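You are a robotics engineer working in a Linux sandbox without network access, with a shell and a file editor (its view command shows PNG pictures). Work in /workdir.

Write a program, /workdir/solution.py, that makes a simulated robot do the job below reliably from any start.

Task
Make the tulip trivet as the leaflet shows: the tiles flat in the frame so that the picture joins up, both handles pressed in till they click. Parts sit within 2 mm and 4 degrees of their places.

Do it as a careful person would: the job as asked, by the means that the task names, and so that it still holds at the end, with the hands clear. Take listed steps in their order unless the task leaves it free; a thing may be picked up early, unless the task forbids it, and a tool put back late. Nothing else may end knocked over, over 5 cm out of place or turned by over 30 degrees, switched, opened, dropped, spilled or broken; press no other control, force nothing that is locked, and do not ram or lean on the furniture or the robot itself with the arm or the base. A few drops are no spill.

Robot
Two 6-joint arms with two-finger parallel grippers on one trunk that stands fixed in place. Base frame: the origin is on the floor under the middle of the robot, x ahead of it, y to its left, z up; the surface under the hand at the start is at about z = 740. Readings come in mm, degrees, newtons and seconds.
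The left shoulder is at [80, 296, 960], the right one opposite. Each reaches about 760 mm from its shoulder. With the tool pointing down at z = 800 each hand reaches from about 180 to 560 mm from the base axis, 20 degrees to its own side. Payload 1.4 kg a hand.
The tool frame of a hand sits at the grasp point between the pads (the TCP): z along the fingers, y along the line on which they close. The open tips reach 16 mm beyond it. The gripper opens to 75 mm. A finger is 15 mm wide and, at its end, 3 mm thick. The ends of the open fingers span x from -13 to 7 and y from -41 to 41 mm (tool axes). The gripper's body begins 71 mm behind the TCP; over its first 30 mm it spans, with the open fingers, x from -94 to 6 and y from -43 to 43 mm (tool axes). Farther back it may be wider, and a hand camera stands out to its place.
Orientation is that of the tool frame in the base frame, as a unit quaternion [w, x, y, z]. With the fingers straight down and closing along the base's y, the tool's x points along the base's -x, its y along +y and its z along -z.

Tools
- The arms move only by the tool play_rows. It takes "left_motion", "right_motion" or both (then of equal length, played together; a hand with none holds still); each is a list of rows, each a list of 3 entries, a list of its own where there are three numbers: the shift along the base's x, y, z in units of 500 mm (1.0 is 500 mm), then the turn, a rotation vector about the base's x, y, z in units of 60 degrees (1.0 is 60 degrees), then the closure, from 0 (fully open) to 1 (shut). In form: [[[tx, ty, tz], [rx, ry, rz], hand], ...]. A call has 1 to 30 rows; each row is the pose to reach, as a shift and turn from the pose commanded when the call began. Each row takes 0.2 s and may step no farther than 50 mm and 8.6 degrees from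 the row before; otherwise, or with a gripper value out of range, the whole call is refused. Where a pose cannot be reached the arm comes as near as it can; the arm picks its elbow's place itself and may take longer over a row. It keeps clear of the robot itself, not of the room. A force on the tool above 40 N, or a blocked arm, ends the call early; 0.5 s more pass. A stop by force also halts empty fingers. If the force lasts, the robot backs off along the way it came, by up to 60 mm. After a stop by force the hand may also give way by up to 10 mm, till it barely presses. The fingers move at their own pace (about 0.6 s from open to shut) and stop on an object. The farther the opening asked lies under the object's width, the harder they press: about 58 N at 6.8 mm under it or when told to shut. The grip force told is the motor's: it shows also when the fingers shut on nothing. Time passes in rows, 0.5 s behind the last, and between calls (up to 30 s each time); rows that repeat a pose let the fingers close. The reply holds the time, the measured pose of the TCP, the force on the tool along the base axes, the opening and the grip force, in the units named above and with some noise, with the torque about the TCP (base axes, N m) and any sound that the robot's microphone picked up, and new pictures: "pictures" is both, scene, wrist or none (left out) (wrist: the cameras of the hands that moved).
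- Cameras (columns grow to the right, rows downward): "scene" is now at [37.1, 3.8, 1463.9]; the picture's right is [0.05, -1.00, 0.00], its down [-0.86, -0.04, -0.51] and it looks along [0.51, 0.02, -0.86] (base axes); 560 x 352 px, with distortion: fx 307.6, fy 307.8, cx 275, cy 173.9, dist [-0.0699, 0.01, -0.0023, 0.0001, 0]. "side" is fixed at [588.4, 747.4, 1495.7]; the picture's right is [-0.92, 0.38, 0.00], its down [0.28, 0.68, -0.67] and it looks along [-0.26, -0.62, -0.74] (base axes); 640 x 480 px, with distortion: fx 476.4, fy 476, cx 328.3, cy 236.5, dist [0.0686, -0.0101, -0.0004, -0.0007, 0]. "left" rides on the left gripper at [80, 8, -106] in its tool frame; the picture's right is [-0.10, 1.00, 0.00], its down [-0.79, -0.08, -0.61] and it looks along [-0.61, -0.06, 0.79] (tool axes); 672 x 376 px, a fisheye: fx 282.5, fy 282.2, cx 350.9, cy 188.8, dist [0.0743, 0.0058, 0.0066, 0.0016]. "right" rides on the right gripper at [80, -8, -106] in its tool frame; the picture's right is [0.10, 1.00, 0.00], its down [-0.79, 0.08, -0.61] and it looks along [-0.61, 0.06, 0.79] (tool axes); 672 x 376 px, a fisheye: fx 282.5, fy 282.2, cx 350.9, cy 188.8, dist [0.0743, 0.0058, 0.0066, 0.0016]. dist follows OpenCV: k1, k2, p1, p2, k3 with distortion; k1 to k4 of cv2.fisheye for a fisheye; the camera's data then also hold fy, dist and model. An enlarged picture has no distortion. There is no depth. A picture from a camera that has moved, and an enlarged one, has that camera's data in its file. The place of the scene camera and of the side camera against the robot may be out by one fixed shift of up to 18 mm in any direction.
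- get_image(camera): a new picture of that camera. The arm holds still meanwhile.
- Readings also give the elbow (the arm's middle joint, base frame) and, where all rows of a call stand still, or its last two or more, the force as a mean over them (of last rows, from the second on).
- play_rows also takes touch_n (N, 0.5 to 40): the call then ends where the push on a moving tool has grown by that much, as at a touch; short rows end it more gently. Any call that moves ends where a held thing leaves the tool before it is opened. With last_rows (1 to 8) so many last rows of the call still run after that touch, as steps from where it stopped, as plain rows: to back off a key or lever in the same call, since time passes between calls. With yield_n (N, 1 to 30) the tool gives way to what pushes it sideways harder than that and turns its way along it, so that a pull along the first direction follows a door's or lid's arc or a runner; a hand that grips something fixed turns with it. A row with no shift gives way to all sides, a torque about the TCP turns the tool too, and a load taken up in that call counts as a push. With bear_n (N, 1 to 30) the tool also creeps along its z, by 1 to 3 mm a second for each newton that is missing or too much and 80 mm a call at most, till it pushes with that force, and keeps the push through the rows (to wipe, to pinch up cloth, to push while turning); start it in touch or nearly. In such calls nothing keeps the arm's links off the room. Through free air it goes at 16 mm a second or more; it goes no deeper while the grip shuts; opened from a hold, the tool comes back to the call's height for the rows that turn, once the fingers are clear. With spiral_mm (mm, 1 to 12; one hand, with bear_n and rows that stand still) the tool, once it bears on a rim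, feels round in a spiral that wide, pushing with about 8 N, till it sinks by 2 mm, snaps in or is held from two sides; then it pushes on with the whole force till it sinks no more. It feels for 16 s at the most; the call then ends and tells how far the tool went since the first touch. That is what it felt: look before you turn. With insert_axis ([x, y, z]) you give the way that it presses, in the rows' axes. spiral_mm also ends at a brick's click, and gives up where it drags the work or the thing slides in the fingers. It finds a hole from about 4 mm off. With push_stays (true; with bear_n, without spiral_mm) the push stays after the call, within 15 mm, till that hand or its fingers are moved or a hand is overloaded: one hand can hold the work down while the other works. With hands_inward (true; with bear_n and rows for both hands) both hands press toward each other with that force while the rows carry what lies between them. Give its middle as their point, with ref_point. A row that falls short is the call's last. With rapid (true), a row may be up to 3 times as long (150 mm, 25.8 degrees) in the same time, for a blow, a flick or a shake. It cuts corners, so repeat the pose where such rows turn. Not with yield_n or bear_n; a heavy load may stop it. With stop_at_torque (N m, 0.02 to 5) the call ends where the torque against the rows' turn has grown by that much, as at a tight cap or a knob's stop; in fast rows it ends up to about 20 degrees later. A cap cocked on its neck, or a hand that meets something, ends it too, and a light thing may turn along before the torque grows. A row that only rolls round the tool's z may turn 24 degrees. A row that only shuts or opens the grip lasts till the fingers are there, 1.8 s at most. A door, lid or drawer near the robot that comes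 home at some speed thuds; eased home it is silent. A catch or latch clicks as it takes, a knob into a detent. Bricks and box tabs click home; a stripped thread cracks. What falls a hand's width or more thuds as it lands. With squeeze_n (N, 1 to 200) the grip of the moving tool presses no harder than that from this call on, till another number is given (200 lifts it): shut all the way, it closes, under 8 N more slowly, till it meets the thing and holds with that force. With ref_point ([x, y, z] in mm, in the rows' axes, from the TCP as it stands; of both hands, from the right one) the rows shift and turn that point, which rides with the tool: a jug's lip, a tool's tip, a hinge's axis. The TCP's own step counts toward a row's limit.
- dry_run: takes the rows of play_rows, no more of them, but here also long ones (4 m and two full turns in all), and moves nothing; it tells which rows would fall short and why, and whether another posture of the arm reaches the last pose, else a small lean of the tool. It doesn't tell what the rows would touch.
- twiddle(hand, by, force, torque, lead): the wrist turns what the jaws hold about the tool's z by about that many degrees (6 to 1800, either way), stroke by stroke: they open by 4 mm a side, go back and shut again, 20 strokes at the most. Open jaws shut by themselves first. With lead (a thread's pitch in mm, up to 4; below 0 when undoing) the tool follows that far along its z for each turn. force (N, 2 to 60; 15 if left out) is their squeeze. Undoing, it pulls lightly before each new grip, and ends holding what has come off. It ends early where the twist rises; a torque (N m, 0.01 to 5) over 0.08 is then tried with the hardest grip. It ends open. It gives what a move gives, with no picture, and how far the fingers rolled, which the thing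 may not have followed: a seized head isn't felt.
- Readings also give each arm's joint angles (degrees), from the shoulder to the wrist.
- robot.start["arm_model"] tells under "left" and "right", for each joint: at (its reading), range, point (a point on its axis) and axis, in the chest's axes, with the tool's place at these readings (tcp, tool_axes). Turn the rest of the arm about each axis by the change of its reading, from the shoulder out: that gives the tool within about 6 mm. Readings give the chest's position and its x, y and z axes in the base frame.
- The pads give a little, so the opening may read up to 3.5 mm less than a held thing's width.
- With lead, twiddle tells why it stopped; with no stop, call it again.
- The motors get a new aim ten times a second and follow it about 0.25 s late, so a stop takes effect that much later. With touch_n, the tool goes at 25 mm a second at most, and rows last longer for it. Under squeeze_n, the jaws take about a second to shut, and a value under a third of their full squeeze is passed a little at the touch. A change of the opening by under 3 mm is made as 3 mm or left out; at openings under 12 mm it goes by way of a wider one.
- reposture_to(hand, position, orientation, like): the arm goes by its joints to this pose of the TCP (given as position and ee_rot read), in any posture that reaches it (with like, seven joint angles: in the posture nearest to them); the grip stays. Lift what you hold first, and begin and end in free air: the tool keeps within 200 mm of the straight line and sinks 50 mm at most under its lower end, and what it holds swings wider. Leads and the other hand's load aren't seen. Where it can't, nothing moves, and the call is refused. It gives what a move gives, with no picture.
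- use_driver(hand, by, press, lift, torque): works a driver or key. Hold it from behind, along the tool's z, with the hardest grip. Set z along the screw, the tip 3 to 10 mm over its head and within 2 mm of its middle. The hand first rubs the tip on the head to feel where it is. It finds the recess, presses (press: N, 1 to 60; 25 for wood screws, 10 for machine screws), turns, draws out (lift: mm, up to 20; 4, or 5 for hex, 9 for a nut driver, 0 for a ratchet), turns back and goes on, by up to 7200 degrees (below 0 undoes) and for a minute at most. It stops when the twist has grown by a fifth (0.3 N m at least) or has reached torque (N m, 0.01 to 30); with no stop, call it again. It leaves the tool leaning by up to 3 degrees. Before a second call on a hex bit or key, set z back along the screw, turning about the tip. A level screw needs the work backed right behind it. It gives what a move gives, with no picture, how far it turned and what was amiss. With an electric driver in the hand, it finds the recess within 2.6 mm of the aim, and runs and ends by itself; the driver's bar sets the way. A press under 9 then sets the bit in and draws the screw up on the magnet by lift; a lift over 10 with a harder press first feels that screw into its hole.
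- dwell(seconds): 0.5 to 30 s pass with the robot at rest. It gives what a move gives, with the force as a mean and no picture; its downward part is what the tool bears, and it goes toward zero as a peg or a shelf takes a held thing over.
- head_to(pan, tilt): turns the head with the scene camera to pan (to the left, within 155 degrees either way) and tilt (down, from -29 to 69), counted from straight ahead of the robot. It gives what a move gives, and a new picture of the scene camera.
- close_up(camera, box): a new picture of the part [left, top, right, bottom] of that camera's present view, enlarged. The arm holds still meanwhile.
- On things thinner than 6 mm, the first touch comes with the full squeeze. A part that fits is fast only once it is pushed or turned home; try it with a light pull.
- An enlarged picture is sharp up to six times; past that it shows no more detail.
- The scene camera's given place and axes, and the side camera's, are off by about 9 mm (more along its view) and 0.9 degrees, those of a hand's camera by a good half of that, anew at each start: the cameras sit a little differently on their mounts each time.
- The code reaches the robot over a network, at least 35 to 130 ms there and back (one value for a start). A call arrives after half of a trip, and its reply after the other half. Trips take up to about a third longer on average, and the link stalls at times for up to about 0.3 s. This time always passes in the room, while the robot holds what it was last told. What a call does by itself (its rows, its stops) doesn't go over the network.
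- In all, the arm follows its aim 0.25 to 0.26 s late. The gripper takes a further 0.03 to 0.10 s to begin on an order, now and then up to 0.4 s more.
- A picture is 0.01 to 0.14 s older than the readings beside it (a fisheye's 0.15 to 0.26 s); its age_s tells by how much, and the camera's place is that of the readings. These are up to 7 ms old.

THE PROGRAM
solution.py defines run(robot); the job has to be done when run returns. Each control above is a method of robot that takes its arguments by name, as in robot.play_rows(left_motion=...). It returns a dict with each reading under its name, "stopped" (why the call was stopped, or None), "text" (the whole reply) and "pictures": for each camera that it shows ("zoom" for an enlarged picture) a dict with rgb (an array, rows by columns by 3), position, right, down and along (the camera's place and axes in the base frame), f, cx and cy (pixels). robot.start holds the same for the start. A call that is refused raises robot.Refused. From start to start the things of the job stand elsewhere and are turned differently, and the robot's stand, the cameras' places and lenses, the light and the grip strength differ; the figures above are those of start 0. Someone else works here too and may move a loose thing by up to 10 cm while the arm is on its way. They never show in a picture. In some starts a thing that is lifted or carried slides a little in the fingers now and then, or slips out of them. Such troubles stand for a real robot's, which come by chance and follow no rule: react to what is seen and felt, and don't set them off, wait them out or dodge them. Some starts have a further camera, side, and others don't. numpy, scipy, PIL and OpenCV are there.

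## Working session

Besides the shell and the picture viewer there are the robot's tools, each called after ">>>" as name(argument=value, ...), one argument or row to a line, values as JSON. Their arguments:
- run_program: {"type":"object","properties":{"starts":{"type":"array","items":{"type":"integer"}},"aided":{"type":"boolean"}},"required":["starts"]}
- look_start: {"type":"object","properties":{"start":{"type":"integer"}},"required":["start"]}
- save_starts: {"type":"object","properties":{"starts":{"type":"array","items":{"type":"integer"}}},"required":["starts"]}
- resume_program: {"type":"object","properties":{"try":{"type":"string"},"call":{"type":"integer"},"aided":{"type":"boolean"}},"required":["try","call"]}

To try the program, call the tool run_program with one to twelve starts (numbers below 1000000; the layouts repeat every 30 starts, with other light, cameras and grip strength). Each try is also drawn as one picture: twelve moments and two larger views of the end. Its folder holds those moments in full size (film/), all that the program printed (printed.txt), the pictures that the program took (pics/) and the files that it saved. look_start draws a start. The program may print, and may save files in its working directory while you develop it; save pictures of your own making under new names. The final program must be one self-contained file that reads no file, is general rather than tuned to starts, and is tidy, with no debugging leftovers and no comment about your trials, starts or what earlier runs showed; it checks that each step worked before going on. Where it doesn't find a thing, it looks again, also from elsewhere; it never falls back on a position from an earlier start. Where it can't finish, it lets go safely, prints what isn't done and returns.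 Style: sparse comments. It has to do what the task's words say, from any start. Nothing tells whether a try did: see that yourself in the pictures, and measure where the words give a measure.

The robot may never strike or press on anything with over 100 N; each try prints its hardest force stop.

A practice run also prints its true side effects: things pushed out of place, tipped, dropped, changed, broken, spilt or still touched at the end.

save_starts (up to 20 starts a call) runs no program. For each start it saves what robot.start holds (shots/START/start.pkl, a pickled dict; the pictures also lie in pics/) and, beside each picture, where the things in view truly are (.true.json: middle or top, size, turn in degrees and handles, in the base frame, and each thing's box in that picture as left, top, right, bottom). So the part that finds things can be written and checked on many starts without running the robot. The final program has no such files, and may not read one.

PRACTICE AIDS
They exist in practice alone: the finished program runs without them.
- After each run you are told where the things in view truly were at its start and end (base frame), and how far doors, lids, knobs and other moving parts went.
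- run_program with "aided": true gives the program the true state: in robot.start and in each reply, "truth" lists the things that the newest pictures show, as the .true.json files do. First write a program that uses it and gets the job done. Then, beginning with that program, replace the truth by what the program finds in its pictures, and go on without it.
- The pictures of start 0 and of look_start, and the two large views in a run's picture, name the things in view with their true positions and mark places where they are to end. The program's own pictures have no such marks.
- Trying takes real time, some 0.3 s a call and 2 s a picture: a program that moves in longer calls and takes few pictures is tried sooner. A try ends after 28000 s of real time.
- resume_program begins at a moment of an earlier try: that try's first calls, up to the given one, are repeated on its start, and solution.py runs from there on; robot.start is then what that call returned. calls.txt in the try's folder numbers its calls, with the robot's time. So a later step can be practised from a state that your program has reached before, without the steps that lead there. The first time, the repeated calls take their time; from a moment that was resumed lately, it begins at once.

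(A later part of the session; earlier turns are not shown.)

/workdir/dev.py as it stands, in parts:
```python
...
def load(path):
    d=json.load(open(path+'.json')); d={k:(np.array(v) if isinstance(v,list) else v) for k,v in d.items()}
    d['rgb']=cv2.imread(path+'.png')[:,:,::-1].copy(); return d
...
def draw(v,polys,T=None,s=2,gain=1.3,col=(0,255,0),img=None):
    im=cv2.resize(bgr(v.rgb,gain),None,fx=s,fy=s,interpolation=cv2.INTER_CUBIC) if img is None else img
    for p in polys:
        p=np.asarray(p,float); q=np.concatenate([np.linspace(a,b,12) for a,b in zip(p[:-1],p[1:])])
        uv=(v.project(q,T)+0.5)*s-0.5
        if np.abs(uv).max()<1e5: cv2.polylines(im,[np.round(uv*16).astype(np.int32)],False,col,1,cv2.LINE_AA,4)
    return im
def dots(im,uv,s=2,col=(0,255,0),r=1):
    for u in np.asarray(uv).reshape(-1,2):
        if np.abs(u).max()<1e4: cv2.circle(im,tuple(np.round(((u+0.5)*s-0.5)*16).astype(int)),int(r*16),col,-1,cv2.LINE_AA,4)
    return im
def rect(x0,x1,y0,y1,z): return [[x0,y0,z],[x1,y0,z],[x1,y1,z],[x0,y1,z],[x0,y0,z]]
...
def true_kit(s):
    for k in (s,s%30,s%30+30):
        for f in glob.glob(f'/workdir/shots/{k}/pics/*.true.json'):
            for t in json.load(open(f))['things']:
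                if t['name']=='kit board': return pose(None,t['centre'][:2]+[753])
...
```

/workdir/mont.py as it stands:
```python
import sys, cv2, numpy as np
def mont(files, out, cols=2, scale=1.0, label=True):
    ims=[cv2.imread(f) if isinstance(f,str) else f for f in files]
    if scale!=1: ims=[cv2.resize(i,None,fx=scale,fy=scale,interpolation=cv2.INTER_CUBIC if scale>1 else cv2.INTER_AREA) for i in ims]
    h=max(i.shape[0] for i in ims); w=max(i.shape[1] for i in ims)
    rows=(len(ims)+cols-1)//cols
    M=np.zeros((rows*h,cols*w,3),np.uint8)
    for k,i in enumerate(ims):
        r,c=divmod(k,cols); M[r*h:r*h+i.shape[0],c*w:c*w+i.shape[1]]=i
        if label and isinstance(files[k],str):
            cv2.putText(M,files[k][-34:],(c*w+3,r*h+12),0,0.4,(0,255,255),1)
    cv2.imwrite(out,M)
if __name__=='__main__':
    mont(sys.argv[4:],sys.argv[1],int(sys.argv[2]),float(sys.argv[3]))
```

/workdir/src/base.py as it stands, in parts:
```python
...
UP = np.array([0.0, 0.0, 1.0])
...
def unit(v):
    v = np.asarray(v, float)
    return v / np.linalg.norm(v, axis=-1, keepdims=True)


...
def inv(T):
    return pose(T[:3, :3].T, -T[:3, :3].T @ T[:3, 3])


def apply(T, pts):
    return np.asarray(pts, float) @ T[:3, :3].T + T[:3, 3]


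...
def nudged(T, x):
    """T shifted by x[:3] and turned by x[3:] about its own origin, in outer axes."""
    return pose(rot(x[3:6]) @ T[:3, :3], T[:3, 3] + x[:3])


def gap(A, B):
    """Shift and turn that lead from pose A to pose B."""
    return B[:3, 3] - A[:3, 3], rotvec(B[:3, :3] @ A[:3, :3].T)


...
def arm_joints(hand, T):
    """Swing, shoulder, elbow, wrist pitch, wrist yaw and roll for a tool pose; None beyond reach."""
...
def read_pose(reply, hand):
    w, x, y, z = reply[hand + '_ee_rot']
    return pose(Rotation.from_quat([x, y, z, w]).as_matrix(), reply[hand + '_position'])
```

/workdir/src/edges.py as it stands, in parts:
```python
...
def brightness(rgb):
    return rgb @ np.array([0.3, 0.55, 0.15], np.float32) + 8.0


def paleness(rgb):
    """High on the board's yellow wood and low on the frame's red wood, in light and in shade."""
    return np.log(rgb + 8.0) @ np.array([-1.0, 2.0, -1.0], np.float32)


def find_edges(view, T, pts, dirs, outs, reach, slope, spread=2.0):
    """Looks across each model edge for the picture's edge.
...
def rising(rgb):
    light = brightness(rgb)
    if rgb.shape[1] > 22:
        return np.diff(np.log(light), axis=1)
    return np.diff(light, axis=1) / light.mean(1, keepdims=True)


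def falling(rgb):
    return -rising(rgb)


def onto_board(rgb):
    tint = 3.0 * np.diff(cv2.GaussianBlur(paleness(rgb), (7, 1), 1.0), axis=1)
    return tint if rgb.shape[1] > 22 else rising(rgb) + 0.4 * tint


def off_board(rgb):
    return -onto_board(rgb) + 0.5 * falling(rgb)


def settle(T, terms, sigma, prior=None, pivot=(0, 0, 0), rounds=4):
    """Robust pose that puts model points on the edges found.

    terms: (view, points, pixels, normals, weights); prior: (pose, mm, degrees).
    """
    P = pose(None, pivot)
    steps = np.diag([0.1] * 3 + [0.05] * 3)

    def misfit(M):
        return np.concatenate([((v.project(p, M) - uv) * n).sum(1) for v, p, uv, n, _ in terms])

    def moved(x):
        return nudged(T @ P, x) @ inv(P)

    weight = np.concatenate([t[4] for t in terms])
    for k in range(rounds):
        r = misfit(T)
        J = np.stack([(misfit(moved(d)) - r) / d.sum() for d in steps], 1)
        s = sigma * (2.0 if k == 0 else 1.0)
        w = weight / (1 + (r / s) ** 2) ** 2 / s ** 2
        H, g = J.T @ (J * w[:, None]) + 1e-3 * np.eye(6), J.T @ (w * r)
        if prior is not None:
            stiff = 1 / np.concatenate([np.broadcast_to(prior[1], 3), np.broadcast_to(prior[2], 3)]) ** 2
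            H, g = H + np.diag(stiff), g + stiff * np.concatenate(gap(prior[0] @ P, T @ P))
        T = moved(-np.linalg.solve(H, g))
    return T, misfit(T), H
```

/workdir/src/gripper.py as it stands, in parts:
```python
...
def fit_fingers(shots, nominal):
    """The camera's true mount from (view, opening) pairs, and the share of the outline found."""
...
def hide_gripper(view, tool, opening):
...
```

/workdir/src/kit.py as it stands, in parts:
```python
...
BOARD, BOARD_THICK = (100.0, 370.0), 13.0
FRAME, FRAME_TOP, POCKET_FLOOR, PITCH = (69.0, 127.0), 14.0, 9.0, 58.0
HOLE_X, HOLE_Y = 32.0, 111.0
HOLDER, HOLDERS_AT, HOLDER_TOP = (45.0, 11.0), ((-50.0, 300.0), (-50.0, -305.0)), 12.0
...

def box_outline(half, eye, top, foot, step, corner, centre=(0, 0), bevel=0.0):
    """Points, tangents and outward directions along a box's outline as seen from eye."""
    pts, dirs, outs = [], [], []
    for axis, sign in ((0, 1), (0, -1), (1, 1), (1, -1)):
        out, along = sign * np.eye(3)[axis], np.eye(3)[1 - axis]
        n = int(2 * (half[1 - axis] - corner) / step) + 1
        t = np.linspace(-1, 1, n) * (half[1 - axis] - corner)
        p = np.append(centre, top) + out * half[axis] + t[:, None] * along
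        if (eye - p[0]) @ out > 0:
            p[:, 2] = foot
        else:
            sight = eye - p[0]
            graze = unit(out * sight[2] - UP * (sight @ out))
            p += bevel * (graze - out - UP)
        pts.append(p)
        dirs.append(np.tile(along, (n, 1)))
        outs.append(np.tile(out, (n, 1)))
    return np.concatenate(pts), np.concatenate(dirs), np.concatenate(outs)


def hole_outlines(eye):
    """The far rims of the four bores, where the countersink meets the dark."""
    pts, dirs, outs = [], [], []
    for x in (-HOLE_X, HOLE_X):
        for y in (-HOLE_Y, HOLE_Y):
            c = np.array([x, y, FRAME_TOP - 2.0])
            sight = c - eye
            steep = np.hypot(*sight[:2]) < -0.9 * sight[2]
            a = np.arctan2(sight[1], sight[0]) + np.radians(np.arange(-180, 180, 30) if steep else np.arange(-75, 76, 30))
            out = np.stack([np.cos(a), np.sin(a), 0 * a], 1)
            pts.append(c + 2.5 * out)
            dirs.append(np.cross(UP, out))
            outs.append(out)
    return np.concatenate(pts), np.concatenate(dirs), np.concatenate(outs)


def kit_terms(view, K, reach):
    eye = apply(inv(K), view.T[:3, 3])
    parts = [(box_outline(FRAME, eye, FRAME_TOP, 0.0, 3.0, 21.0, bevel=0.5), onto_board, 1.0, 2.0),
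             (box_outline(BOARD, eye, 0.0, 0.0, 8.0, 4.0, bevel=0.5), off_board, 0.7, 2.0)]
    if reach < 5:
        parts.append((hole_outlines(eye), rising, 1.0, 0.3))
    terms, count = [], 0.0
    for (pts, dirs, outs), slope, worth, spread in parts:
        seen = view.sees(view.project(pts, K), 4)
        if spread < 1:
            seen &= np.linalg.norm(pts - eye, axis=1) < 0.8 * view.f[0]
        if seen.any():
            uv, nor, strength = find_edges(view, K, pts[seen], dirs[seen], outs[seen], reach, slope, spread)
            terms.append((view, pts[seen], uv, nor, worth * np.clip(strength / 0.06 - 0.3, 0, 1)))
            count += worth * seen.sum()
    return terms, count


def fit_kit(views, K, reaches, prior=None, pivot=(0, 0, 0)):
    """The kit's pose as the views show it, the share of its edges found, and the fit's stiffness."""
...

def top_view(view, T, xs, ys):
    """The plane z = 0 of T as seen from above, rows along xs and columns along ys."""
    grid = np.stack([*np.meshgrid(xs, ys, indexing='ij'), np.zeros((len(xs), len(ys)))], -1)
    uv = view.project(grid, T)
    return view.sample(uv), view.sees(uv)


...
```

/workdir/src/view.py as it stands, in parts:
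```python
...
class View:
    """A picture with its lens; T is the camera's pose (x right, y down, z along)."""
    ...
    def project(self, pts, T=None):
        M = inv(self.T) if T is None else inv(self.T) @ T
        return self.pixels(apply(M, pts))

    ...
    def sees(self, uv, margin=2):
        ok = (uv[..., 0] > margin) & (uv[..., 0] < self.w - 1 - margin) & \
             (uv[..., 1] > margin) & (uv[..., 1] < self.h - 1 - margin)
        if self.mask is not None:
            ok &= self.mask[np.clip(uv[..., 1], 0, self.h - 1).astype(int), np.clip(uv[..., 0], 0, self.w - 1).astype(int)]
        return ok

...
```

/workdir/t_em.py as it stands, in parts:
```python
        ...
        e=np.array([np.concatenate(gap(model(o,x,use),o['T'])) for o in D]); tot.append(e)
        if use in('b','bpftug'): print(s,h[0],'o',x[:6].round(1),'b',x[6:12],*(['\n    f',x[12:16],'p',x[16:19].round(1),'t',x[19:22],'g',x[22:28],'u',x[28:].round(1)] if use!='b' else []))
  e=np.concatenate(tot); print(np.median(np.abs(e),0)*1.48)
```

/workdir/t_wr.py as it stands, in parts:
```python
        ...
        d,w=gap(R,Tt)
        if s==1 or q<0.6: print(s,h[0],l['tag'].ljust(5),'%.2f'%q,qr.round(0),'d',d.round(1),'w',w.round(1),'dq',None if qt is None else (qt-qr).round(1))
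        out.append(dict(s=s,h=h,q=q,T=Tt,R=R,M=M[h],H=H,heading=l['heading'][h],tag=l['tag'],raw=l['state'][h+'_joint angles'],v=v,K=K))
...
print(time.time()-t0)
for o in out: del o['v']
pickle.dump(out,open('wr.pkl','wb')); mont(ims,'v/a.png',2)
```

```bash
cd /workdir && cat > t_pk.py <<'EOF'
exec(open('dev.py').read())
L=pickle.load(open('runs/006_start0/log.pkl','rb')); K0=true_kit(0)
V=[View(l['pic']) for l in L[3:10]]; R=read_pose(L[3]['state'],'left')
for l in L[3:10]: print(l['tag'],l['box'])
M,q=fit_fingers([(V[0],75)],inv(R)@V[0].given); print(q)
for v in V: v.T=R@M; hide_gripper(v,R,75)
K,q,H=fit_kit(V[:1],K0,(30,20,12,8,4,2,2),prior=(K0,10.,5.),pivot=apply(inv(K0),R[:3,3])); print(q)
K2,q,H=fit_kit(V,K,(4,2,2),prior=(K0,10.,5.),pivot=apply(inv(K0),R[:3,3])); print(q,gap(K,K2)); print(apply(inv(K),V[0].T[:3,3]))
P=[rect(-69,69,-127,127,14)]
ims=[]
for v in V[1:]:
    im=draw(v,P,K2,s=1,gain=2.2)
    for x in (-29,29):
        for y in (-58,0,58):
            for z,hw,col in ((9,27.5,(0,255,0)),(13,27.5,(255,255,0)),(14,28.5,(0,0,255))):
                p=np.array(rect(x-hw,x+hw,y-hw,y+hw,z),float); q=np.concatenate([np.linspace(a,b,14) for a,b in zip(p[:-1],p[1:])]); dots(im,v.project(q,K2),1,col,1)
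    ims.append(im)
mont(ims,'v/a.png',3,0.8)
EOF
python3 t_pk.py
```

```text
a None
a [363.7097160663036, 0.0, 475.7097160663036, 112.0]
a [324.02472209721725, 58.024027276575666, 436.02472209721725, 170.02402727657568]
a [205.57155061721778, 110.37344501515952, 317.5715506172178, 222.37344501515952]
a [280.5856275511699, 20.26188953711076, 392.5856275511699, 132.26188953711076]
a [60, 0, 436, 376]
a [0, 0, 672, 376]
0.8208977807793854
0.7271284623579546
0.5847969264391353 (array([-0.55,  0.15,  0.05]), array([-0.02,  0.13,  0.14]))
[-112.01   97.06  147.13]
```

View /workdir/v/a.png

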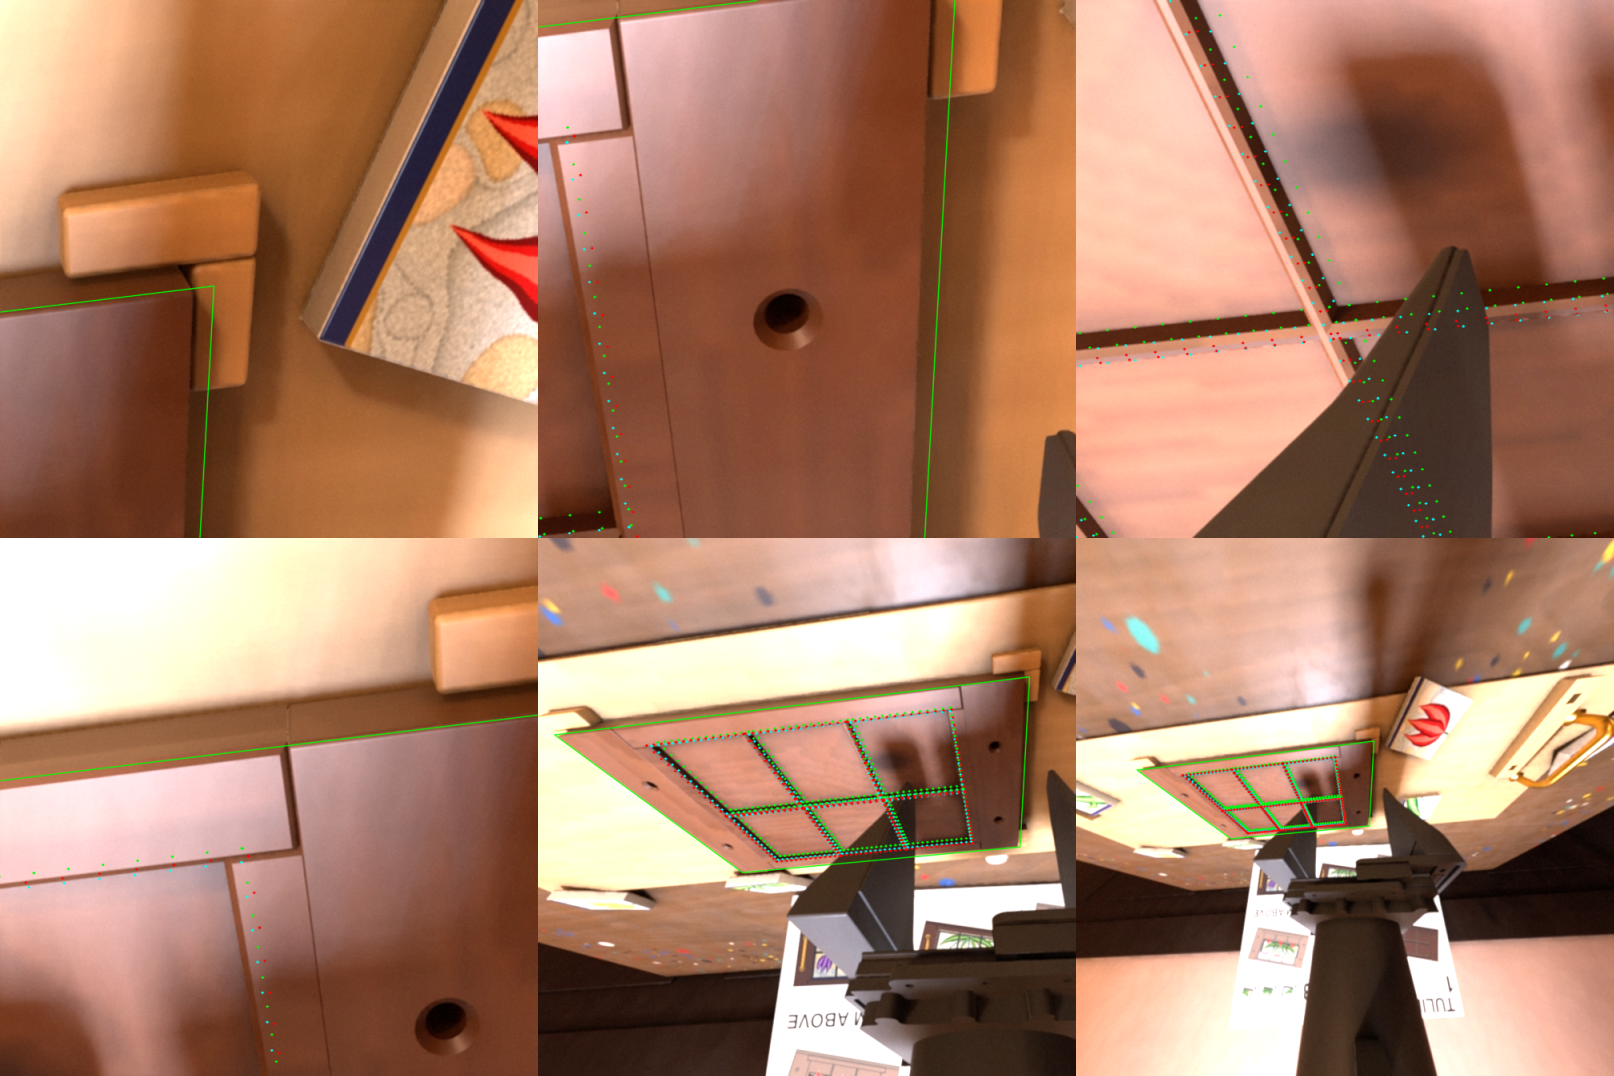

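```bash
cd /workdir && python3 - <<'EOF'
s=open('src/edges.py').read()
s=s.replace('''    tint = 3.0 * np.diff(cv2.GaussianBlur(paleness(rgb), (7, 1), 1.0), axis=1)
    return tint if rgb.shape[1] > 22 else rising(rgb) + 0.4 * tint
''','''    tint = 3.0 * np.diff(cv2.GaussianBlur(paleness(rgb), (7, 1), 1.0), axis=1)
    return tint if rgb.shape[1] > 22 else np.sqrt(np.maximum(tint, 0) * (np.abs(rising(rgb)) + 0.03))
''').replace('''    return -onto_board(rgb) + 0.5 * falling(rgb)''','''    return onto_board(rgb[:, ::-1])[:, ::-1]''')
open('src/edges.py','w').write(s)
s=open('src/kit.py').read()
a=s.index('def kit_terms'); b=s.index('def top_view')
s=s[:a]+'''def wall_outlines(eye, focal, offset, z, inward):
    """A line along each pocket wall that faces the eye."""
    pts, dirs, outs = [np.zeros((0, 3))], [np.zeros((0, 3))], [np.zeros((0, 3))]
    for row in (-0.5, 0.5):
        for column in (-1, 0, 1):
            for out in np.array([[1.0, 0, 0], [-1, 0, 0], [0, 1, 0], [0, -1, 0]]):
                along = np.cross(UP, out)
                p = [row * PITCH, column * PITCH, z] + offset * out + np.arange(-21, 22, 6)[:, None] * along
                sight = p - eye
                p = p[4.0 * focal * (sight @ out) / (sight ** 2).sum(1) > 2.0]
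                pts.append(p)
                dirs.append(np.tile(along, (len(p), 1)))
                outs.append(np.tile(-out if inward else out, (len(p), 1)))
    return np.concatenate(pts), np.concatenate(dirs), np.concatenate(outs)


def kit_terms(view, K, reach):
    eye = apply(inv(K), view.T[:3, 3])
    parts = [(box_outline(FRAME, eye, FRAME_TOP, 0.0, 3.0, 21.0, bevel=0.5), onto_board, 1.0, 2.0),
             (box_outline(BOARD, eye, 0.0, 0.0, 8.0, 4.0, bevel=0.5), off_board, 0.5, 2.0)]
    if reach < 7:
        parts += [(wall_outlines(eye, view.f[0], POCKET_HALF, POCKET_FLOOR, True), rising, 0.6, 2.0),
                  (wall_outlines(eye, view.f[0], *WALL_TOP, False), rising, 0.6, 2.0),
                  (hole_outlines(eye), rising, 1.0, 0.3)]
    terms, count = [], 0.0
    for (pts, dirs, outs), slope, worth, spread in parts:
        seen = view.sees(view.project(pts, K), 4)
        if spread < 1:
            seen &= np.linalg.norm(pts - eye, axis=1) < 0.8 * view.f[0]
        if seen.any():
            uv, nor, strength = find_edges(view, K, pts[seen], dirs[seen], outs[seen], reach, slope, spread)
            terms.append((view, pts[seen], uv, nor, worth * np.clip(strength / 0.06 - 0.3, 0, 1)))
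            count += worth * seen.sum()
    return terms, count


def fit_kit(views, K, reaches, prior=None, pivot=(0, 0, 0)):
    """The kit's pose as the views show it, the share of its edges found, and the fit's stiffness."""
    for reach in reaches:
        found = [kit_terms(v, K, reach) for v in views]
        terms = [t for f in found for t in f[0]]
        if not terms:
            return K, 0.0, np.zeros((6, 6))
        K, misfit, H = settle(K, terms, max(0.5, reach / 3), prior, pivot)
    weight = np.concatenate([t[4] for t in terms])
    return K, (weight * (np.abs(misfit) < 1.0)).sum() / sum(f[1] for f in found), H


'''+s[b:]
s=s.replace("HOLE_X, HOLE_Y =","POCKET_HALF, WALL_TOP = 27.5, (27.8, 13.3)\nHOLE_X, HOLE_Y =")
open('src/kit.py','w').write(s)
s=open('t_pk.py').read()
s=s.replace("(30,20,12,8,4,2,2)","(30,20,12,6,4,2,2)").replace("fit_kit(V,K,(4,2,2)","fit_kit(V,K,(6,4,2,2)").replace("for v in V[1:]:","for v in V[2:5]:").replace("ims.append(im)","ims.append(im[200:600,200:600] if len(ims)==1 else im[0:400,0:400] if len(ims)==0 else im[200:600,100:500])").replace("'v/a.png',3,0.8","'v/a.png',3,1.4")
open('t_pk.py','w').write(s)
EOF
python3 t_pk.py | tail -4; sed -i 's/(30,20,12,8,4,2,2)/(30,20,12,6,4,2,2)/; s/if s==1 or q<0.6/if q<0.6/' t_wr.py; python3 t_wr.py; sed -i "s/for use in (.*/for use in ('bpf','bpftug'):/; s/if use in('b','bpftug')/if use in('bpf',)/" t_em.py; python3 t_em.py
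```

```text
0.8208977807793854
0.585574208290924
0.5227216109488775 (array([-0.37,  0.18, -0.26]), array([-0.03, -0.15,  0.1 ]))
[-121.43   98.64  145.17]
1 r pose  0.52 [22. 39. 81. 63. 19. -3.] d [-6.5 -1.1 -6.1] w [ 0.3 -4.3 -1.1] dq [ 0.6 -5.3  9.1 -8.5 -1.4 -1.7]
1 r small 0.53 [22. 39. 81. 63. 18. -3.] d [-5.8 -3.7 -3.3] w [ 0.4 -4.  -1.4] dq [ 0.1 -5.3  8.6 -7.6 -1.1 -1.6]
3 r pose  0.41 [ -8.  21. 108.  40.   9.   5.] d [ -4.3  -9.2 -10.1] w [-0.9  2.3  5.6] dq [-0.7  2.7 -1.5  1.9 -0.2  6.5]
3 r small 0.44 [ -7.  21. 108.  40.   9.   4.] d [ -5.1 -10.2 -10.2] w [-1.3  2.   5.6] dq [-0.7  2.3 -0.9  1.5 -0.5  6.6]
3 r pose  0.30 [22. 40. 79. 41.  8.  4.] d [-0.1 -4.7 16.1] w [-1.5  5.  -0.8] dq [ -0.7   3.9 -11.   12.3   0.4  -0.3]
8.195727109909058
== bpf
1 l o [ 1.1  0.3  2.9  2.9 -1.   0.6] b [ 0.21  0.05 -0.13 -0.01  0.1  -0.03] 
    f [-0.22 -0.17  0.16 -0.06] p [22.6 -2.9  7. ] t [0. 0. 0.] g [0. 0. 0. 0. 0. 0.] u [0. 0. 0.]
1 r o [ 0.6  0.9  2.4 -5.4 -1.3 -3.4] b [ 0.15  0.13  0.15  0.21 -0.14  0.12] 
    f [-0.19  0.44 -0.15 -1.29] p [-9.  -4.4 19.1] t [0. 0. 0.] g [0. 0. 0. 0. 0. 0.] u [0. 0. 0.]
3 l o [ 0.5  0.4  1.1 -1.3  1.1 -2.3] b [ 0.2   0.07  0.15  0.3  -0.09  0.05] 
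    f [ 0.54  0.42  0.99 -0.62] p [-4.  -2.8  6.7] t [0. 0. 0.] g [0. 0. 0. 0. 0. 0.] u [0. 0. 0.]
3 r o [ 1.4 -1.2  2.8  2.8 -2.4  3.1] b [ 0.17  0.09 -0.05  0.15  0.05  0.11] 
    f [ 0.51  0.2  -0.06 -1.01] p [24.  -1.   0.4] t [0. 0. 0.] g [0. 0. 0. 0. 0. 0.] u [0. 0. 0.]
4 l o [-0.7 -0.2  0.4 -0.   1.2 -1.7] b [0.32 0.04 0.01 0.1  0.02 0.17] 
    f [ 0.82 -3.76  0.24  0.54] p [ 0.6  3.  -2.2] t [0. 0. 0.] g [0. 0. 0. 0. 0. 0.] u [0. 0. 0.]
4 r o [ 1.2  0.4 -0.9  0.3 -2.3 -2.8] b [ 0.18  0.13  0.08 -0.02  0.16  0.03] 
    f [ 0.97 -3.22  0.62  0.54] p [-1.5 -6.3 -1.6] t [0. 0. 0.] g [0. 0. 0. 0. 0. 0.] u [0. 0. 0.]
[1.81 1.97 1.45 0.59 0.62 0.28]
== bpftug
[2.32 1.39 1.72 0.38 0.78 0.25]
```

View /workdir/v/a.png

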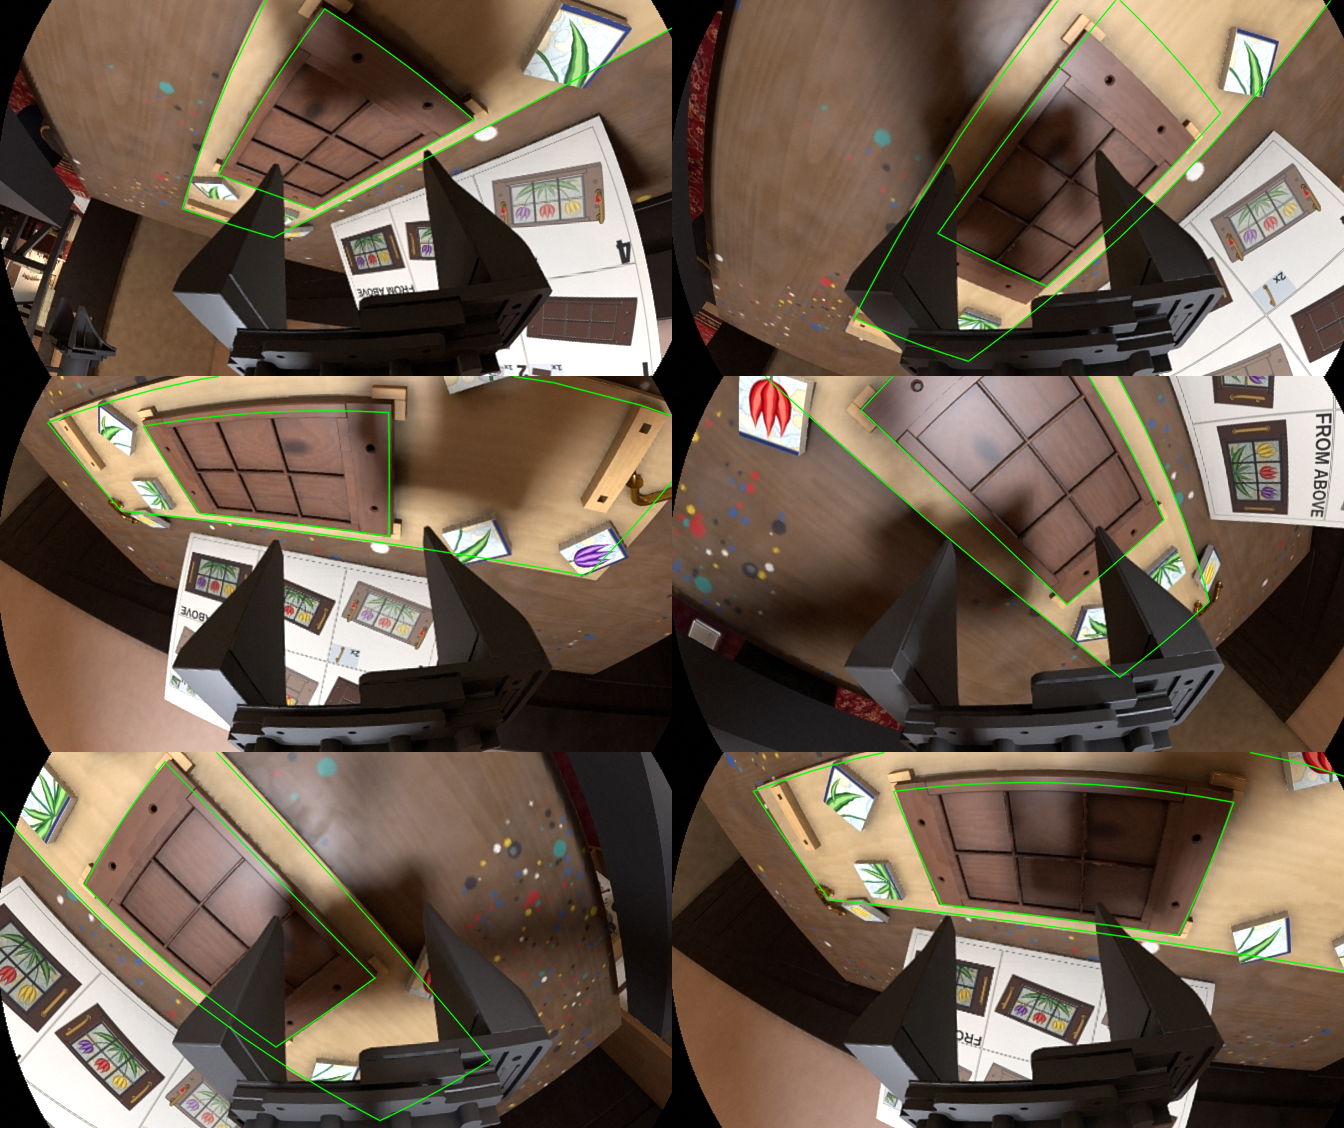

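```bash
cd /workdir && python3 - <<'EOF'
s=open('src/edges.py').read()
a=s.index('def onto_board'); b=s.index('def settle')
s=s[:a]+'''def changing(rgb):
    return np.linalg.norm(np.diff(rgb, axis=1), axis=2) / (1.7 * brightness(rgb).mean(1, keepdims=True))


def onto_board(rgb):
    tint = 3.0 * np.diff(cv2.GaussianBlur(paleness(rgb), (7, 1), 1.0), axis=1)
    return tint if rgb.shape[1] > 22 else np.sqrt(np.maximum(tint, 0) * changing(rgb))


def off_board(rgb):
    return np.sqrt(np.maximum(onto_board(rgb[:, ::-1])[:, ::-1] + 0.01, 0) * np.maximum(falling(rgb), 0))


def dark_line(rgb):
    light = np.log(brightness(rgb))
    light = (light[:, 1:] + light[:, :-1]) / 2
    hollow = cv2.morphologyEx(light, cv2.MORPH_BLACKHAT, np.ones((1, 11), np.uint8), borderType=cv2.BORDER_REPLICATE)
    return 0.4 * cv2.GaussianBlur(hollow, (7, 1), 1.2)


'''+s[b:]
open('src/edges.py','w').write(s)
s=open('src/kit.py').read()
a=s.index('def box_outline'); b=s.index('def hole_outlines')
s=s[:a]+'''def box_outline(half, eye, z, step, corner, facing, centre=(0, 0)):
    """Points, tangents and outward directions along those sides of a rectangle that face the eye, or away."""
    pts, dirs, outs = [np.zeros((0, 3))], [np.zeros((0, 3))], [np.zeros((0, 3))]
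    for axis, sign in ((0, 1), (0, -1), (1, 1), (1, -1)):
        out, along = sign * np.eye(3)[axis], np.eye(3)[1 - axis]
        n = int(2 * (half[1 - axis] - corner) / step) + 1
        t = np.linspace(-1, 1, n) * (half[1 - axis] - corner)
        p = np.append(centre, z) + out * half[axis] + t[:, None] * along
        sight = eye - p[0]
        if facing in (None, sight @ out > 0.1 * sight[2]):
            if sight @ out < 0:
                p += 0.5 * (unit(out * sight[2] - UP * (sight @ out)) - out - UP)
            pts.append(p)
            dirs.append(np.tile(along, (n, 1)))
            outs.append(np.tile(out, (n, 1)))
    return np.concatenate(pts), np.concatenate(dirs), np.concatenate(outs)


'''+s[b:]
a=s.index("    parts = [(box_outline(FRAME"); b=s.index("    terms, count = [], 0.0")
s=s[:a]+'''    parts = [(box_outline(FRAME, eye, FRAME_TOP, 3.0, 21.0, False), onto_board, 1.0, 2.0),
             (box_outline(BOARD, eye, 0.0, 8.0, 4.0, None), off_board, 0.5, 2.0)]
    if reach > 3:
        parts.append((wall_outlines(eye, view.f[0], POCKET_HALF, POCKET_FLOOR + 2.3, True), dark_line, 1.0, 2.0))
    else:
        parts += [(box_outline(FRAME, eye, 0.0, 3.0, 21.0, True), rising, 0.5, 2.0),
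                  (box_outline(np.subtract(FRAME, 0.2), eye, FRAME_TOP - 0.2, 3.0, 21.0, True), changing, 0.5, 2.0),
                  (wall_outlines(eye, view.f[0], POCKET_HALF, POCKET_FLOOR, True), rising, 0.6, 2.0),
                  (wall_outlines(eye, view.f[0], *WALL_TOP, False), rising, 0.6, 2.0),
                  (hole_outlines(eye), rising, 1.0, 0.3)]
'''+s[b:]
open('src/kit.py','w').write(s)
EOF
sed -i 's/(30,20,12,6,4,2,2)/(30,20,12,8,5,3,2,1.5)/' t_wr.py t_pk.py; sed -i 's/fit_kit(V,K,(6,4,2,2)/fit_kit(V,K,(6,3,3,2,2)/' t_pk.py; python3 t_wr.py;  python3 t_em.py;  python3 t_pk.py | tail -4
```

```text
1 l pose  0.55 [-30.  33.  89.  42.   4. -66.] d [ -0.1 -44.6 -11.5] w [1.9 6.  1.3] dq [ -4.3  12.1 -18.8  13.2  -0.4   5.8]
10.378710269927979
== bpf
1 l o [ 1.3  0.9 -1.   6.5 -1.   0.4] b [ 0.2  -0.05 -0.04  0.07  0.07  0.05] 
    f [-0.18  3.45  1.33 -0.39] p [19.5 -3.6 -4.1] t [0. 0. 0.] g [0. 0. 0. 0. 0. 0.] u [0. 0. 0.]
1 r o [ 0.1 -0.7  0.3 -1.4 -0.9 -3. ] b [0.17 0.11 0.03 0.11 0.06 0.11] 
    f [ 0.71  1.56  1.62 -0.67] p [-6.7  0.4 -1.2] t [0. 0. 0.] g [0. 0. 0. 0. 0. 0.] u [0. 0. 0.]
3 l o [-0.  -0.1  0.7 -0.1  1.1 -2. ] b [ 0.16  0.09  0.09  0.11 -0.01 -0.01] 
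    f [ 0.62  1.08  1.17 -0.47] p [ 1.  -2.3  0.7] t [0. 0. 0.] g [0. 0. 0. 0. 0. 0.] u [0. 0. 0.]
3 r o [ 0.5 -1.   0.7  4.6 -2.3  4. ] b [0.15 0.21 0.09 0.05 0.06 0.1 ] 
    f [ 1.21  0.59  0.67 -0.56] p [20.   5.  -7.1] t [0. 0. 0.] g [0. 0. 0. 0. 0. 0.] u [0. 0. 0.]
4 l o [-0.5 -0.5  1.4 -0.7  1.1 -2. ] b [0.23 0.07 0.01 0.06 0.08 0.11] 
    f [0.7  0.12 0.49 0.1 ] p [ 3.7 -0.8  1.8] t [0. 0. 0.] g [0. 0. 0. 0. 0. 0.] u [0. 0. 0.]
4 r o [ 1.   0.1 -1.4  1.3 -2.6 -2.7] b [ 0.15  0.05  0.02 -0.02 -0.03  0.1 ] 
    f [ 1.12 -2.99  0.65 -0.37] p [-2.  -1.5 -6.4] t [0. 0. 0.] g [0. 0. 0. 0. 0. 0.] u [0. 0. 0.]
[1.   0.87 0.89 0.25 0.3  0.15]
== bpftug
[0.86 0.68 0.71 0.24 0.35 0.14]
0.8208977807793854
0.714435498623018
0.6713845321690732 (array([-0.7 ,  0.16,  0.14]), array([-0.  ,  0.12,  0.27]))
[-111.91  100.    147.79]
```

View /workdir/v/a.png

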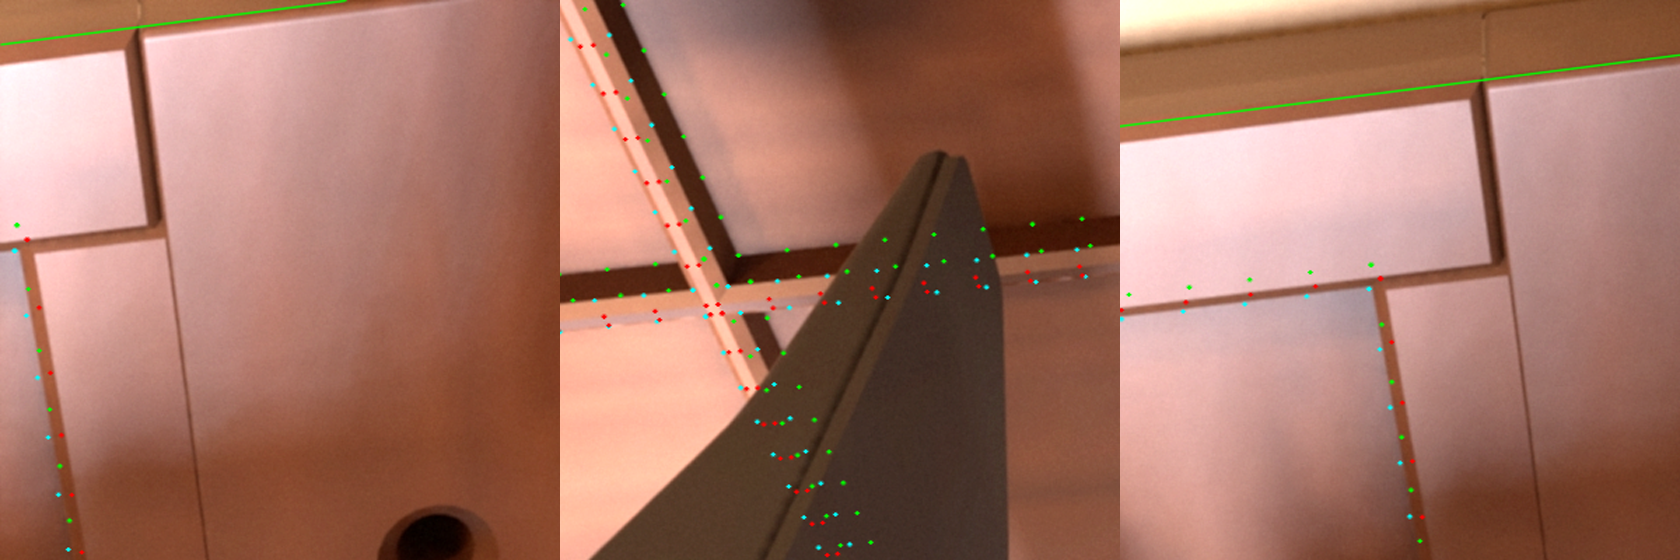

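```bash
cd /workdir && sed -i "s/^for o in out: del o\['v'\]/pickle.dump([dict(pic=dict(rgb=o['v'].rgb.astype(np.uint8),f=o['v'].f[0],fy=o['v'].f[1],cx=o['v'].c[0],cy=o['v'].c[1],dist=o['v'].dist,model='fisheye',right=[1,0,0],down=[0,1,0],along=[0,0,1],position=[0,0,0]),T=o['v'].T,mask=o['v'].mask,K=o['K'],q=o['q'],s=o['s'],h=o['h']) for o in out],open('\/tmp\/views.pkl','wb'))\nfor o in out: del o['v']/" t_wr.py && python3 t_wr.py && cat > t_dim.py <<'EOF'
exec(open('dev.py').read())
O=[o for o in pickle.load(open('/tmp/views.pkl','rb')) if o['q']>0.7]; print(len(O))
names=['farX','farY','boardXn','boardXf','boardY','footX','footY','topX','topY','wfoot','wtop','hole']
def run_(O):
    N=2*len(names); A=np.zeros((N,N)); b=np.zeros(N); stats={n:[] for n in names}
    for o in O:
        v=View(o['pic'],o['T']); v.mask=o['mask']; K=o['K']; eye=apply(inv(K),v.T[:3,3])
        parts=[('far',box_outline(FRAME, eye, FRAME_TOP, 3.0, 21.0, False), onto_board,2.),('board',box_outline(BOARD, eye, 0.0, 8.0, 4.0, None), off_board,2.),
          ('foot',box_outline(FRAME, eye, 0.0, 3.0, 21.0, True), rising,2.),('top',box_outline(np.subtract(FRAME, 0.2), eye, FRAME_TOP - 0.2, 3.0, 21.0, True), changing,2.),
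          ('wfoot',wall_outlines(eye, v.f[0], POCKET_HALF, POCKET_FLOOR, True), rising,2.),('wtop',wall_outlines(eye, v.f[0], *WALL_TOP, False), rising,2.),('hole',hole_outlines(eye), rising,.3)]
        Js=[];rs=[];ws=[]
        for n,(p,d,out),sl,sp in parts:
            seen=v.sees(v.project(p,K),4)
            if n=='hole': seen&=np.linalg.norm(p-eye,axis=1)<230
            p,d,out=p[seen],d[seen],out[seen]
            if not len(p): continue
            uv,nor,st=find_edges(v,K,p,d,out,2.5,sl,sp)
            f=lambda p,K=K:((v.project(p,K)-uv)*nor).sum(1); r=f(p)
            J=np.zeros((len(p),6+N))
            for k in range(6): e=np.zeros(6); e[k]=.02; J[:,k]=(f(p,nudged(K,e))-r)/.02
            cls=[n if n in names else n+('Y' if abs(x[1])>.5 else 'X' if n!='board' else 'Xn' if x[0]<0 else 'Xf') for x in out]
            idx=np.array([names.index(c) for c in cls]); i=np.arange(len(p))
            J[i,6+2*idx]=(f(p+.05*out)-r)/.05; J[i,7+2*idx]=(f(p+.05*UP)-r)/.05
            w=np.clip(st/.06-.3,0,1)/(1+(r/.7)**2)**2; Js.append(J); rs.append(r); ws.append(w)
            for c,x,s_ in zip(cls,r,st): stats[c].append((x,s_))
        J,r,w=map(np.concatenate,(Js,rs,ws)); H=J.T@(J*w[:,None]); g=J.T@(w*r); S=np.linalg.solve(H[:6,:6]+1e-3*np.eye(6),H[:6,6:])
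        A+=H[6:,6:]-H[6:,:6]@S; b+=g[6:]-S.T@g[:6]
    P=np.eye(N)*3.; P[2*names.index('wfoot')+1,2*names.index('wfoot')+1]=1e4
    x=-np.linalg.solve(A+P,b)
    return x.reshape(-1,2),stats
x,stats=run_(O); xs=[run_([o for o in O if o['s']==s])[0] for s in (1,3,4)]
for k,n in enumerate(names):
    s=np.array(stats[n]); print(n.ljust(8),len(s),'r med %.2f mad %.2f str %.2f'%(np.median(s[:,0]),1.48*np.median(np.abs(s[:,0]-np.median(s[:,0]))),np.median(s[:,1])),x[k],'|',*[y[k] for y in xs])
EOF
python3 t_dim.py
```

```text
1 l pose  0.55 [-30.  33.  89.  42.   4. -66.] d [ -0.1 -44.6 -11.5] w [1.9 6.  1.3] dq [ -4.3  12.1 -18.8  13.2  -0.4   5.8]
9.996740102767944
90
farX     6559 r med 0.13 mad 0.20 str 0.19 [-0.04 -1.21] | [-0.02 -1.06] [-0.06 -1.02] [-0.01 -1.03]
farY     2744 r med 0.05 mad 0.18 str 0.18 [-0.06 -0.74] | [-0.1  -0.58] [-0.08 -0.56] [ 0.03 -0.59]
boardXn  3736 r med -0.12 mad 0.54 str 0.18 [-0.03 -0.55] | [-0.09 -0.44] [-0.   -0.22] [ 0.05 -0.52]
boardXf  4644 r med -0.30 mad 0.45 str 0.18 [-0.24 -0.38] | [-0.49 -0.09] [-0.21 -0.23] [-0.1  -0.22]
boardY   1152 r med -0.16 mad 0.51 str 0.17 [-0.29 -0.3 ] | [-0.1  -0.35] [-0.34 -0.08] [-0.03 -0.14]
footX    2438 r med -0.06 mad 0.34 str 0.24 [ 0.11 -0.01] | [ 0.03 -0.01] [0.06 0.09] [0.18 0.27]
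footY    925 r med 0.00 mad 0.34 str 0.20 [0.04 0.2 ] | [0.01 0.12] [0.04 0.29] [-0.06  0.24]
topX     2495 r med 0.22 mad 0.62 str 0.20 [-0.34 -0.56] | [-0.09  0.39] [-0.47 -0.84] [-0.39 -0.23]
topY     895 r med -0.12 mad 0.22 str 0.26 [-0.17 -0.64] | [-0.21 -0.39] [-0.11 -0.53] [-0.04 -0.19]
wfoot    3410 r med 0.44 mad 0.34 str 0.35 [0.13 0.  ] | [-0.  0.] [0.03 0.  ] [-0.08  0.  ]
wtop     3518 r med -0.12 mad 0.34 str 0.34 [ 0.02 -0.54] | [ 0.25 -0.65] [-0.08 -0.36] [-0.15  0.03]
hole     544 r med -0.45 mad 0.85 str 0.43 [ 0.12 -0.14] | [0.13 0.1 ] [ 0.13 -0.04] [0.09 0.02]
```

```bash
cd /workdir && python3 - <<'EOF'
s=open('src/kit.py').read()
s=s.replace("POCKET_HALF, WALL_TOP = 27.5, (27.8, 13.3)","POCKET_HALF, WALL_TOP = 27.6, (27.8, 12.8)")
s=s.replace("box_outline(FRAME, eye, FRAME_TOP, 3.0, 21.0, False)","box_outline(FRAME, eye, FRAME_TOP - 1.0, 3.0, 21.0, False)").replace("box_outline(BOARD, eye, 0.0, 8.0","box_outline(BOARD, eye, -0.5, 8.0")
s=s.replace("np.subtract(FRAME, 0.2), eye, FRAME_TOP - 0.2","np.subtract(FRAME, 0.45), eye, FRAME_TOP - 0.7")
open('src/kit.py','w').write(s)
s=open('t_dim.py').read()
s=s.replace("box_outline(FRAME, eye, FRAME_TOP, 3.0, 21.0, False)","box_outline(FRAME, eye, FRAME_TOP - 1.0, 3.0, 21.0, False)").replace("box_outline(BOARD, eye, 0.0, 8.0","box_outline(BOARD, eye, -0.5, 8.0")
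s=s.replace("np.subtract(FRAME, 0.2), eye, FRAME_TOP - 0.2","np.subtract(FRAME, 0.45), eye, FRAME_TOP - 0.7")
open('t_dim.py','w').write(s)
EOF
python3 t_wr.py; python3 t_dim.py; cat >> t_em.py <<'EOF'
e=tot[4]; D=[o for o in O if o['s']==4 and o['h']=='left' and o['q']>0.7]
for o,x in zip(D,e): print(o['tag'].ljust(5),x,np.sqrt(np.diag(np.linalg.inv(o['H']))),o['heading'],arm_joints('left',o['R']).round(0))
EOF
python3 t_em.py | tail -20
```

```text
1 l pose  0.54 [-30.  33.  89.  42.   4. -66.] d [ -0.1 -45.8 -12.1] w [2.  5.9 1.3] dq [ -4.5  12.3 -19.   13.2  -0.2   6. ]
9.84827733039856
91
farX     6596 r med 0.10 mad 0.16 str 0.19 [-0.03 -0.44] | [-0.01 -0.37] [-0.03 -0.37] [ 0.02 -0.54]
farY     2779 r med -0.04 mad 0.17 str 0.18 [-0.02  0.  ] | [-0.07  0.1 ] [0.   0.06] [ 0.08 -0.1 ]
boardXn  3801 r med -0.08 mad 0.49 str 0.18 [ 0.03 -0.21] | [-0.05 -0.12] [ 0.05 -0.02] [ 0.12 -0.41]
boardXf  4699 r med -0.14 mad 0.27 str 0.18 [-0.19  0.01] | [-0.28  0.11] [-0.12  0.06] [-0.06 -0.14]
boardY   1198 r med -0.03 mad 0.40 str 0.17 [-0.14  0.05] | [ 0.01 -0.08] [-0.21  0.2 ] [0.04 0.01]
footX    2574 r med -0.10 mad 0.32 str 0.24 [0.11 0.03] | [ 0.02 -0.05] [0.1  0.09] [0.26 0.29]
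footY    957 r med 0.07 mad 0.31 str 0.20 [0.04 0.15] | [ 0.01 -0.01] [0.03 0.23] [0.01 0.12]
topX     2567 r med 0.28 mad 0.53 str 0.21 [-0.37 -0.58] | [-0.34 -0.07] [-0.39 -0.73] [-0.17 -0.04]
topY     927 r med -0.10 mad 0.18 str 0.25 [-0.01 -0.34] | [-0.04 -0.18] [-0.03 -0.39] [ 0.13 -0.1 ]
wfoot    3475 r med 0.01 mad 0.16 str 0.36 [0.19 0.  ] | [0.1 0. ] [0.15 0.  ] [0.2 0. ]
wtop     3571 r med -0.10 mad 0.27 str 0.34 [ 0.05 -0.17] | [ 0.31 -0.37] [-0.04 -0.07] [-0.19  0.23]
hole     566 r med -0.38 mad 0.70 str 0.44 [ 0.09 -0.08] | [0.11 0.1 ] [ 0.09 -0.04] [ 0.08 -0.16]
    f [ 1.37 -3.31  0.62 -0.56] p [-1.5 -0.6 -7.5] t [0. 0. 0.] g [0. 0. 0. 0. 0. 0.] u [0. 0. 0.]
[0.67 0.82 0.75 0.22 0.23 0.14]
== bpftug
[0.74 0.53 0.6  0.13 0.21 0.13]
pose  [ 1.13 -1.59 -0.23  0.18  0.33 -0.1 ] [1.03 0.56 0.31 0.17 0.36 0.1 ] [-1.  1. -1. -1.  1.  1.] [-31.  28. 102.  24.  25. -71.]
small [ 0.58 -0.71  0.11  0.27  0.12 -0.18] [1.02 0.54 0.32 0.16 0.36 0.09] [ 1. -1.  1. -1.  1. -1.] [-31.  27. 104.  24.  25. -71.]
pose  [ 0.08  0.48 -1.18  0.27 -0.12  0.07] [0.14 0.28 0.2  0.07 0.07 0.07] [ 0.  0. -1.  1. -1.  1.] [-45.  38.  79.  49.  18.  96.]
pose  [-0.08  0.22  0.94 -0.25  0.05  0.06] [0.35 0.28 0.5  0.13 0.2  0.1 ] [-1. -1. -1.  1. -1.  1.] [-16.  25. 102.  38.  -4.  80.]
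pose  [-0.14 -0.02  0.27  0.19 -0.12  0.28] [0.6  0.17 0.29 0.08 0.2  0.06] [ 0.  0. -1. -1.  0.  1.] [-29.  36.  77.  56.   2. -63.]
small [-0.4  -1.12  1.02  0.22 -0.17  0.09] [0.56 0.17 0.27 0.07 0.18 0.05] [ 1.  1. -1.  1. -1. -1.] [-29.  36.  76.  57.   2. -64.]
pose  [ 0.32  1.27  0.55 -0.41  0.17 -0.34] [0.45 0.68 0.65 0.18 0.12 0.2 ] [ 0.  0. -1. -1. -1.  1.] [ -2.  14. 126.  23. -26.  62.]
pose  [-0.88  0.21  0.18  0.09 -0.25  0.2 ] [0.3  0.13 0.18 0.06 0.13 0.03] [-1. -1. -1.  1.  0. -1.] [-20.  60.  41.  79. -12. -28.]
pose  [ 0.47  0.92 -0.83 -0.04  0.05  0.17] [0.41 0.14 0.54 0.13 0.14 0.12] [ 0.  0. -1.  1.  1.  1.] [-23.  41.  73.  46.  12.  60.]
small [ 0.7  -0.26  0.4  -0.05 -0.01  0.08] [0.4  0.13 0.52 0.12 0.14 0.11] [ 1. -1.  1. -1.  0. -1.] [-23.  40.  75.  46.  12.  60.]
pose  [-0.17  1.43  0.27 -0.09 -0.19 -0.19] [0.25 0.39 0.25 0.08 0.16 0.05] [-1. -1. -1.  1. -1.  0.] [-28.  60.  46.  71. -13.  69.]
pose  [ 0.03  1.12 -0.71 -0.25 -0.05 -0.34] [0.19 0.62 0.82 0.15 0.19 0.14] [ 1. -1. -1.  0.  1.  1.] [-28.  16. 114.  26.  -2.  86.]
pose  [-0.91 -0.96  0.06  0.16 -0.24  0.03] [0.19 0.31 0.31 0.07 0.07 0.06] [-1. -1.  0. -1. -1. -1.] [-25.  24.  94.  56.  -1.  64.]
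small [-0.18 -0.21 -0.1   0.09 -0.14  0.07] [0.19 0.31 0.31 0.07 0.07 0.06] [-1. -1.  1.  0.  1.  1.] [-25.  24.  95.  56.  -1.  65.]
pose  [-1.19 -1.72 -1.36  0.59 -0.19 -0.13] [0.23 0.39 0.32 0.08 0.13 0.07] [-1. -1.  1. -1.  1.  0.] [-47.  42.  75.  47.  15. -31.]
pose  [-0.18 -0.6   0.37  0.02 -0.07 -0.15] [0.24 0.14 0.3  0.08 0.14 0.09] [-1. -1. -1.  1. -1.  1.] [-21.  32.  93.  28.  -6.  64.]
```

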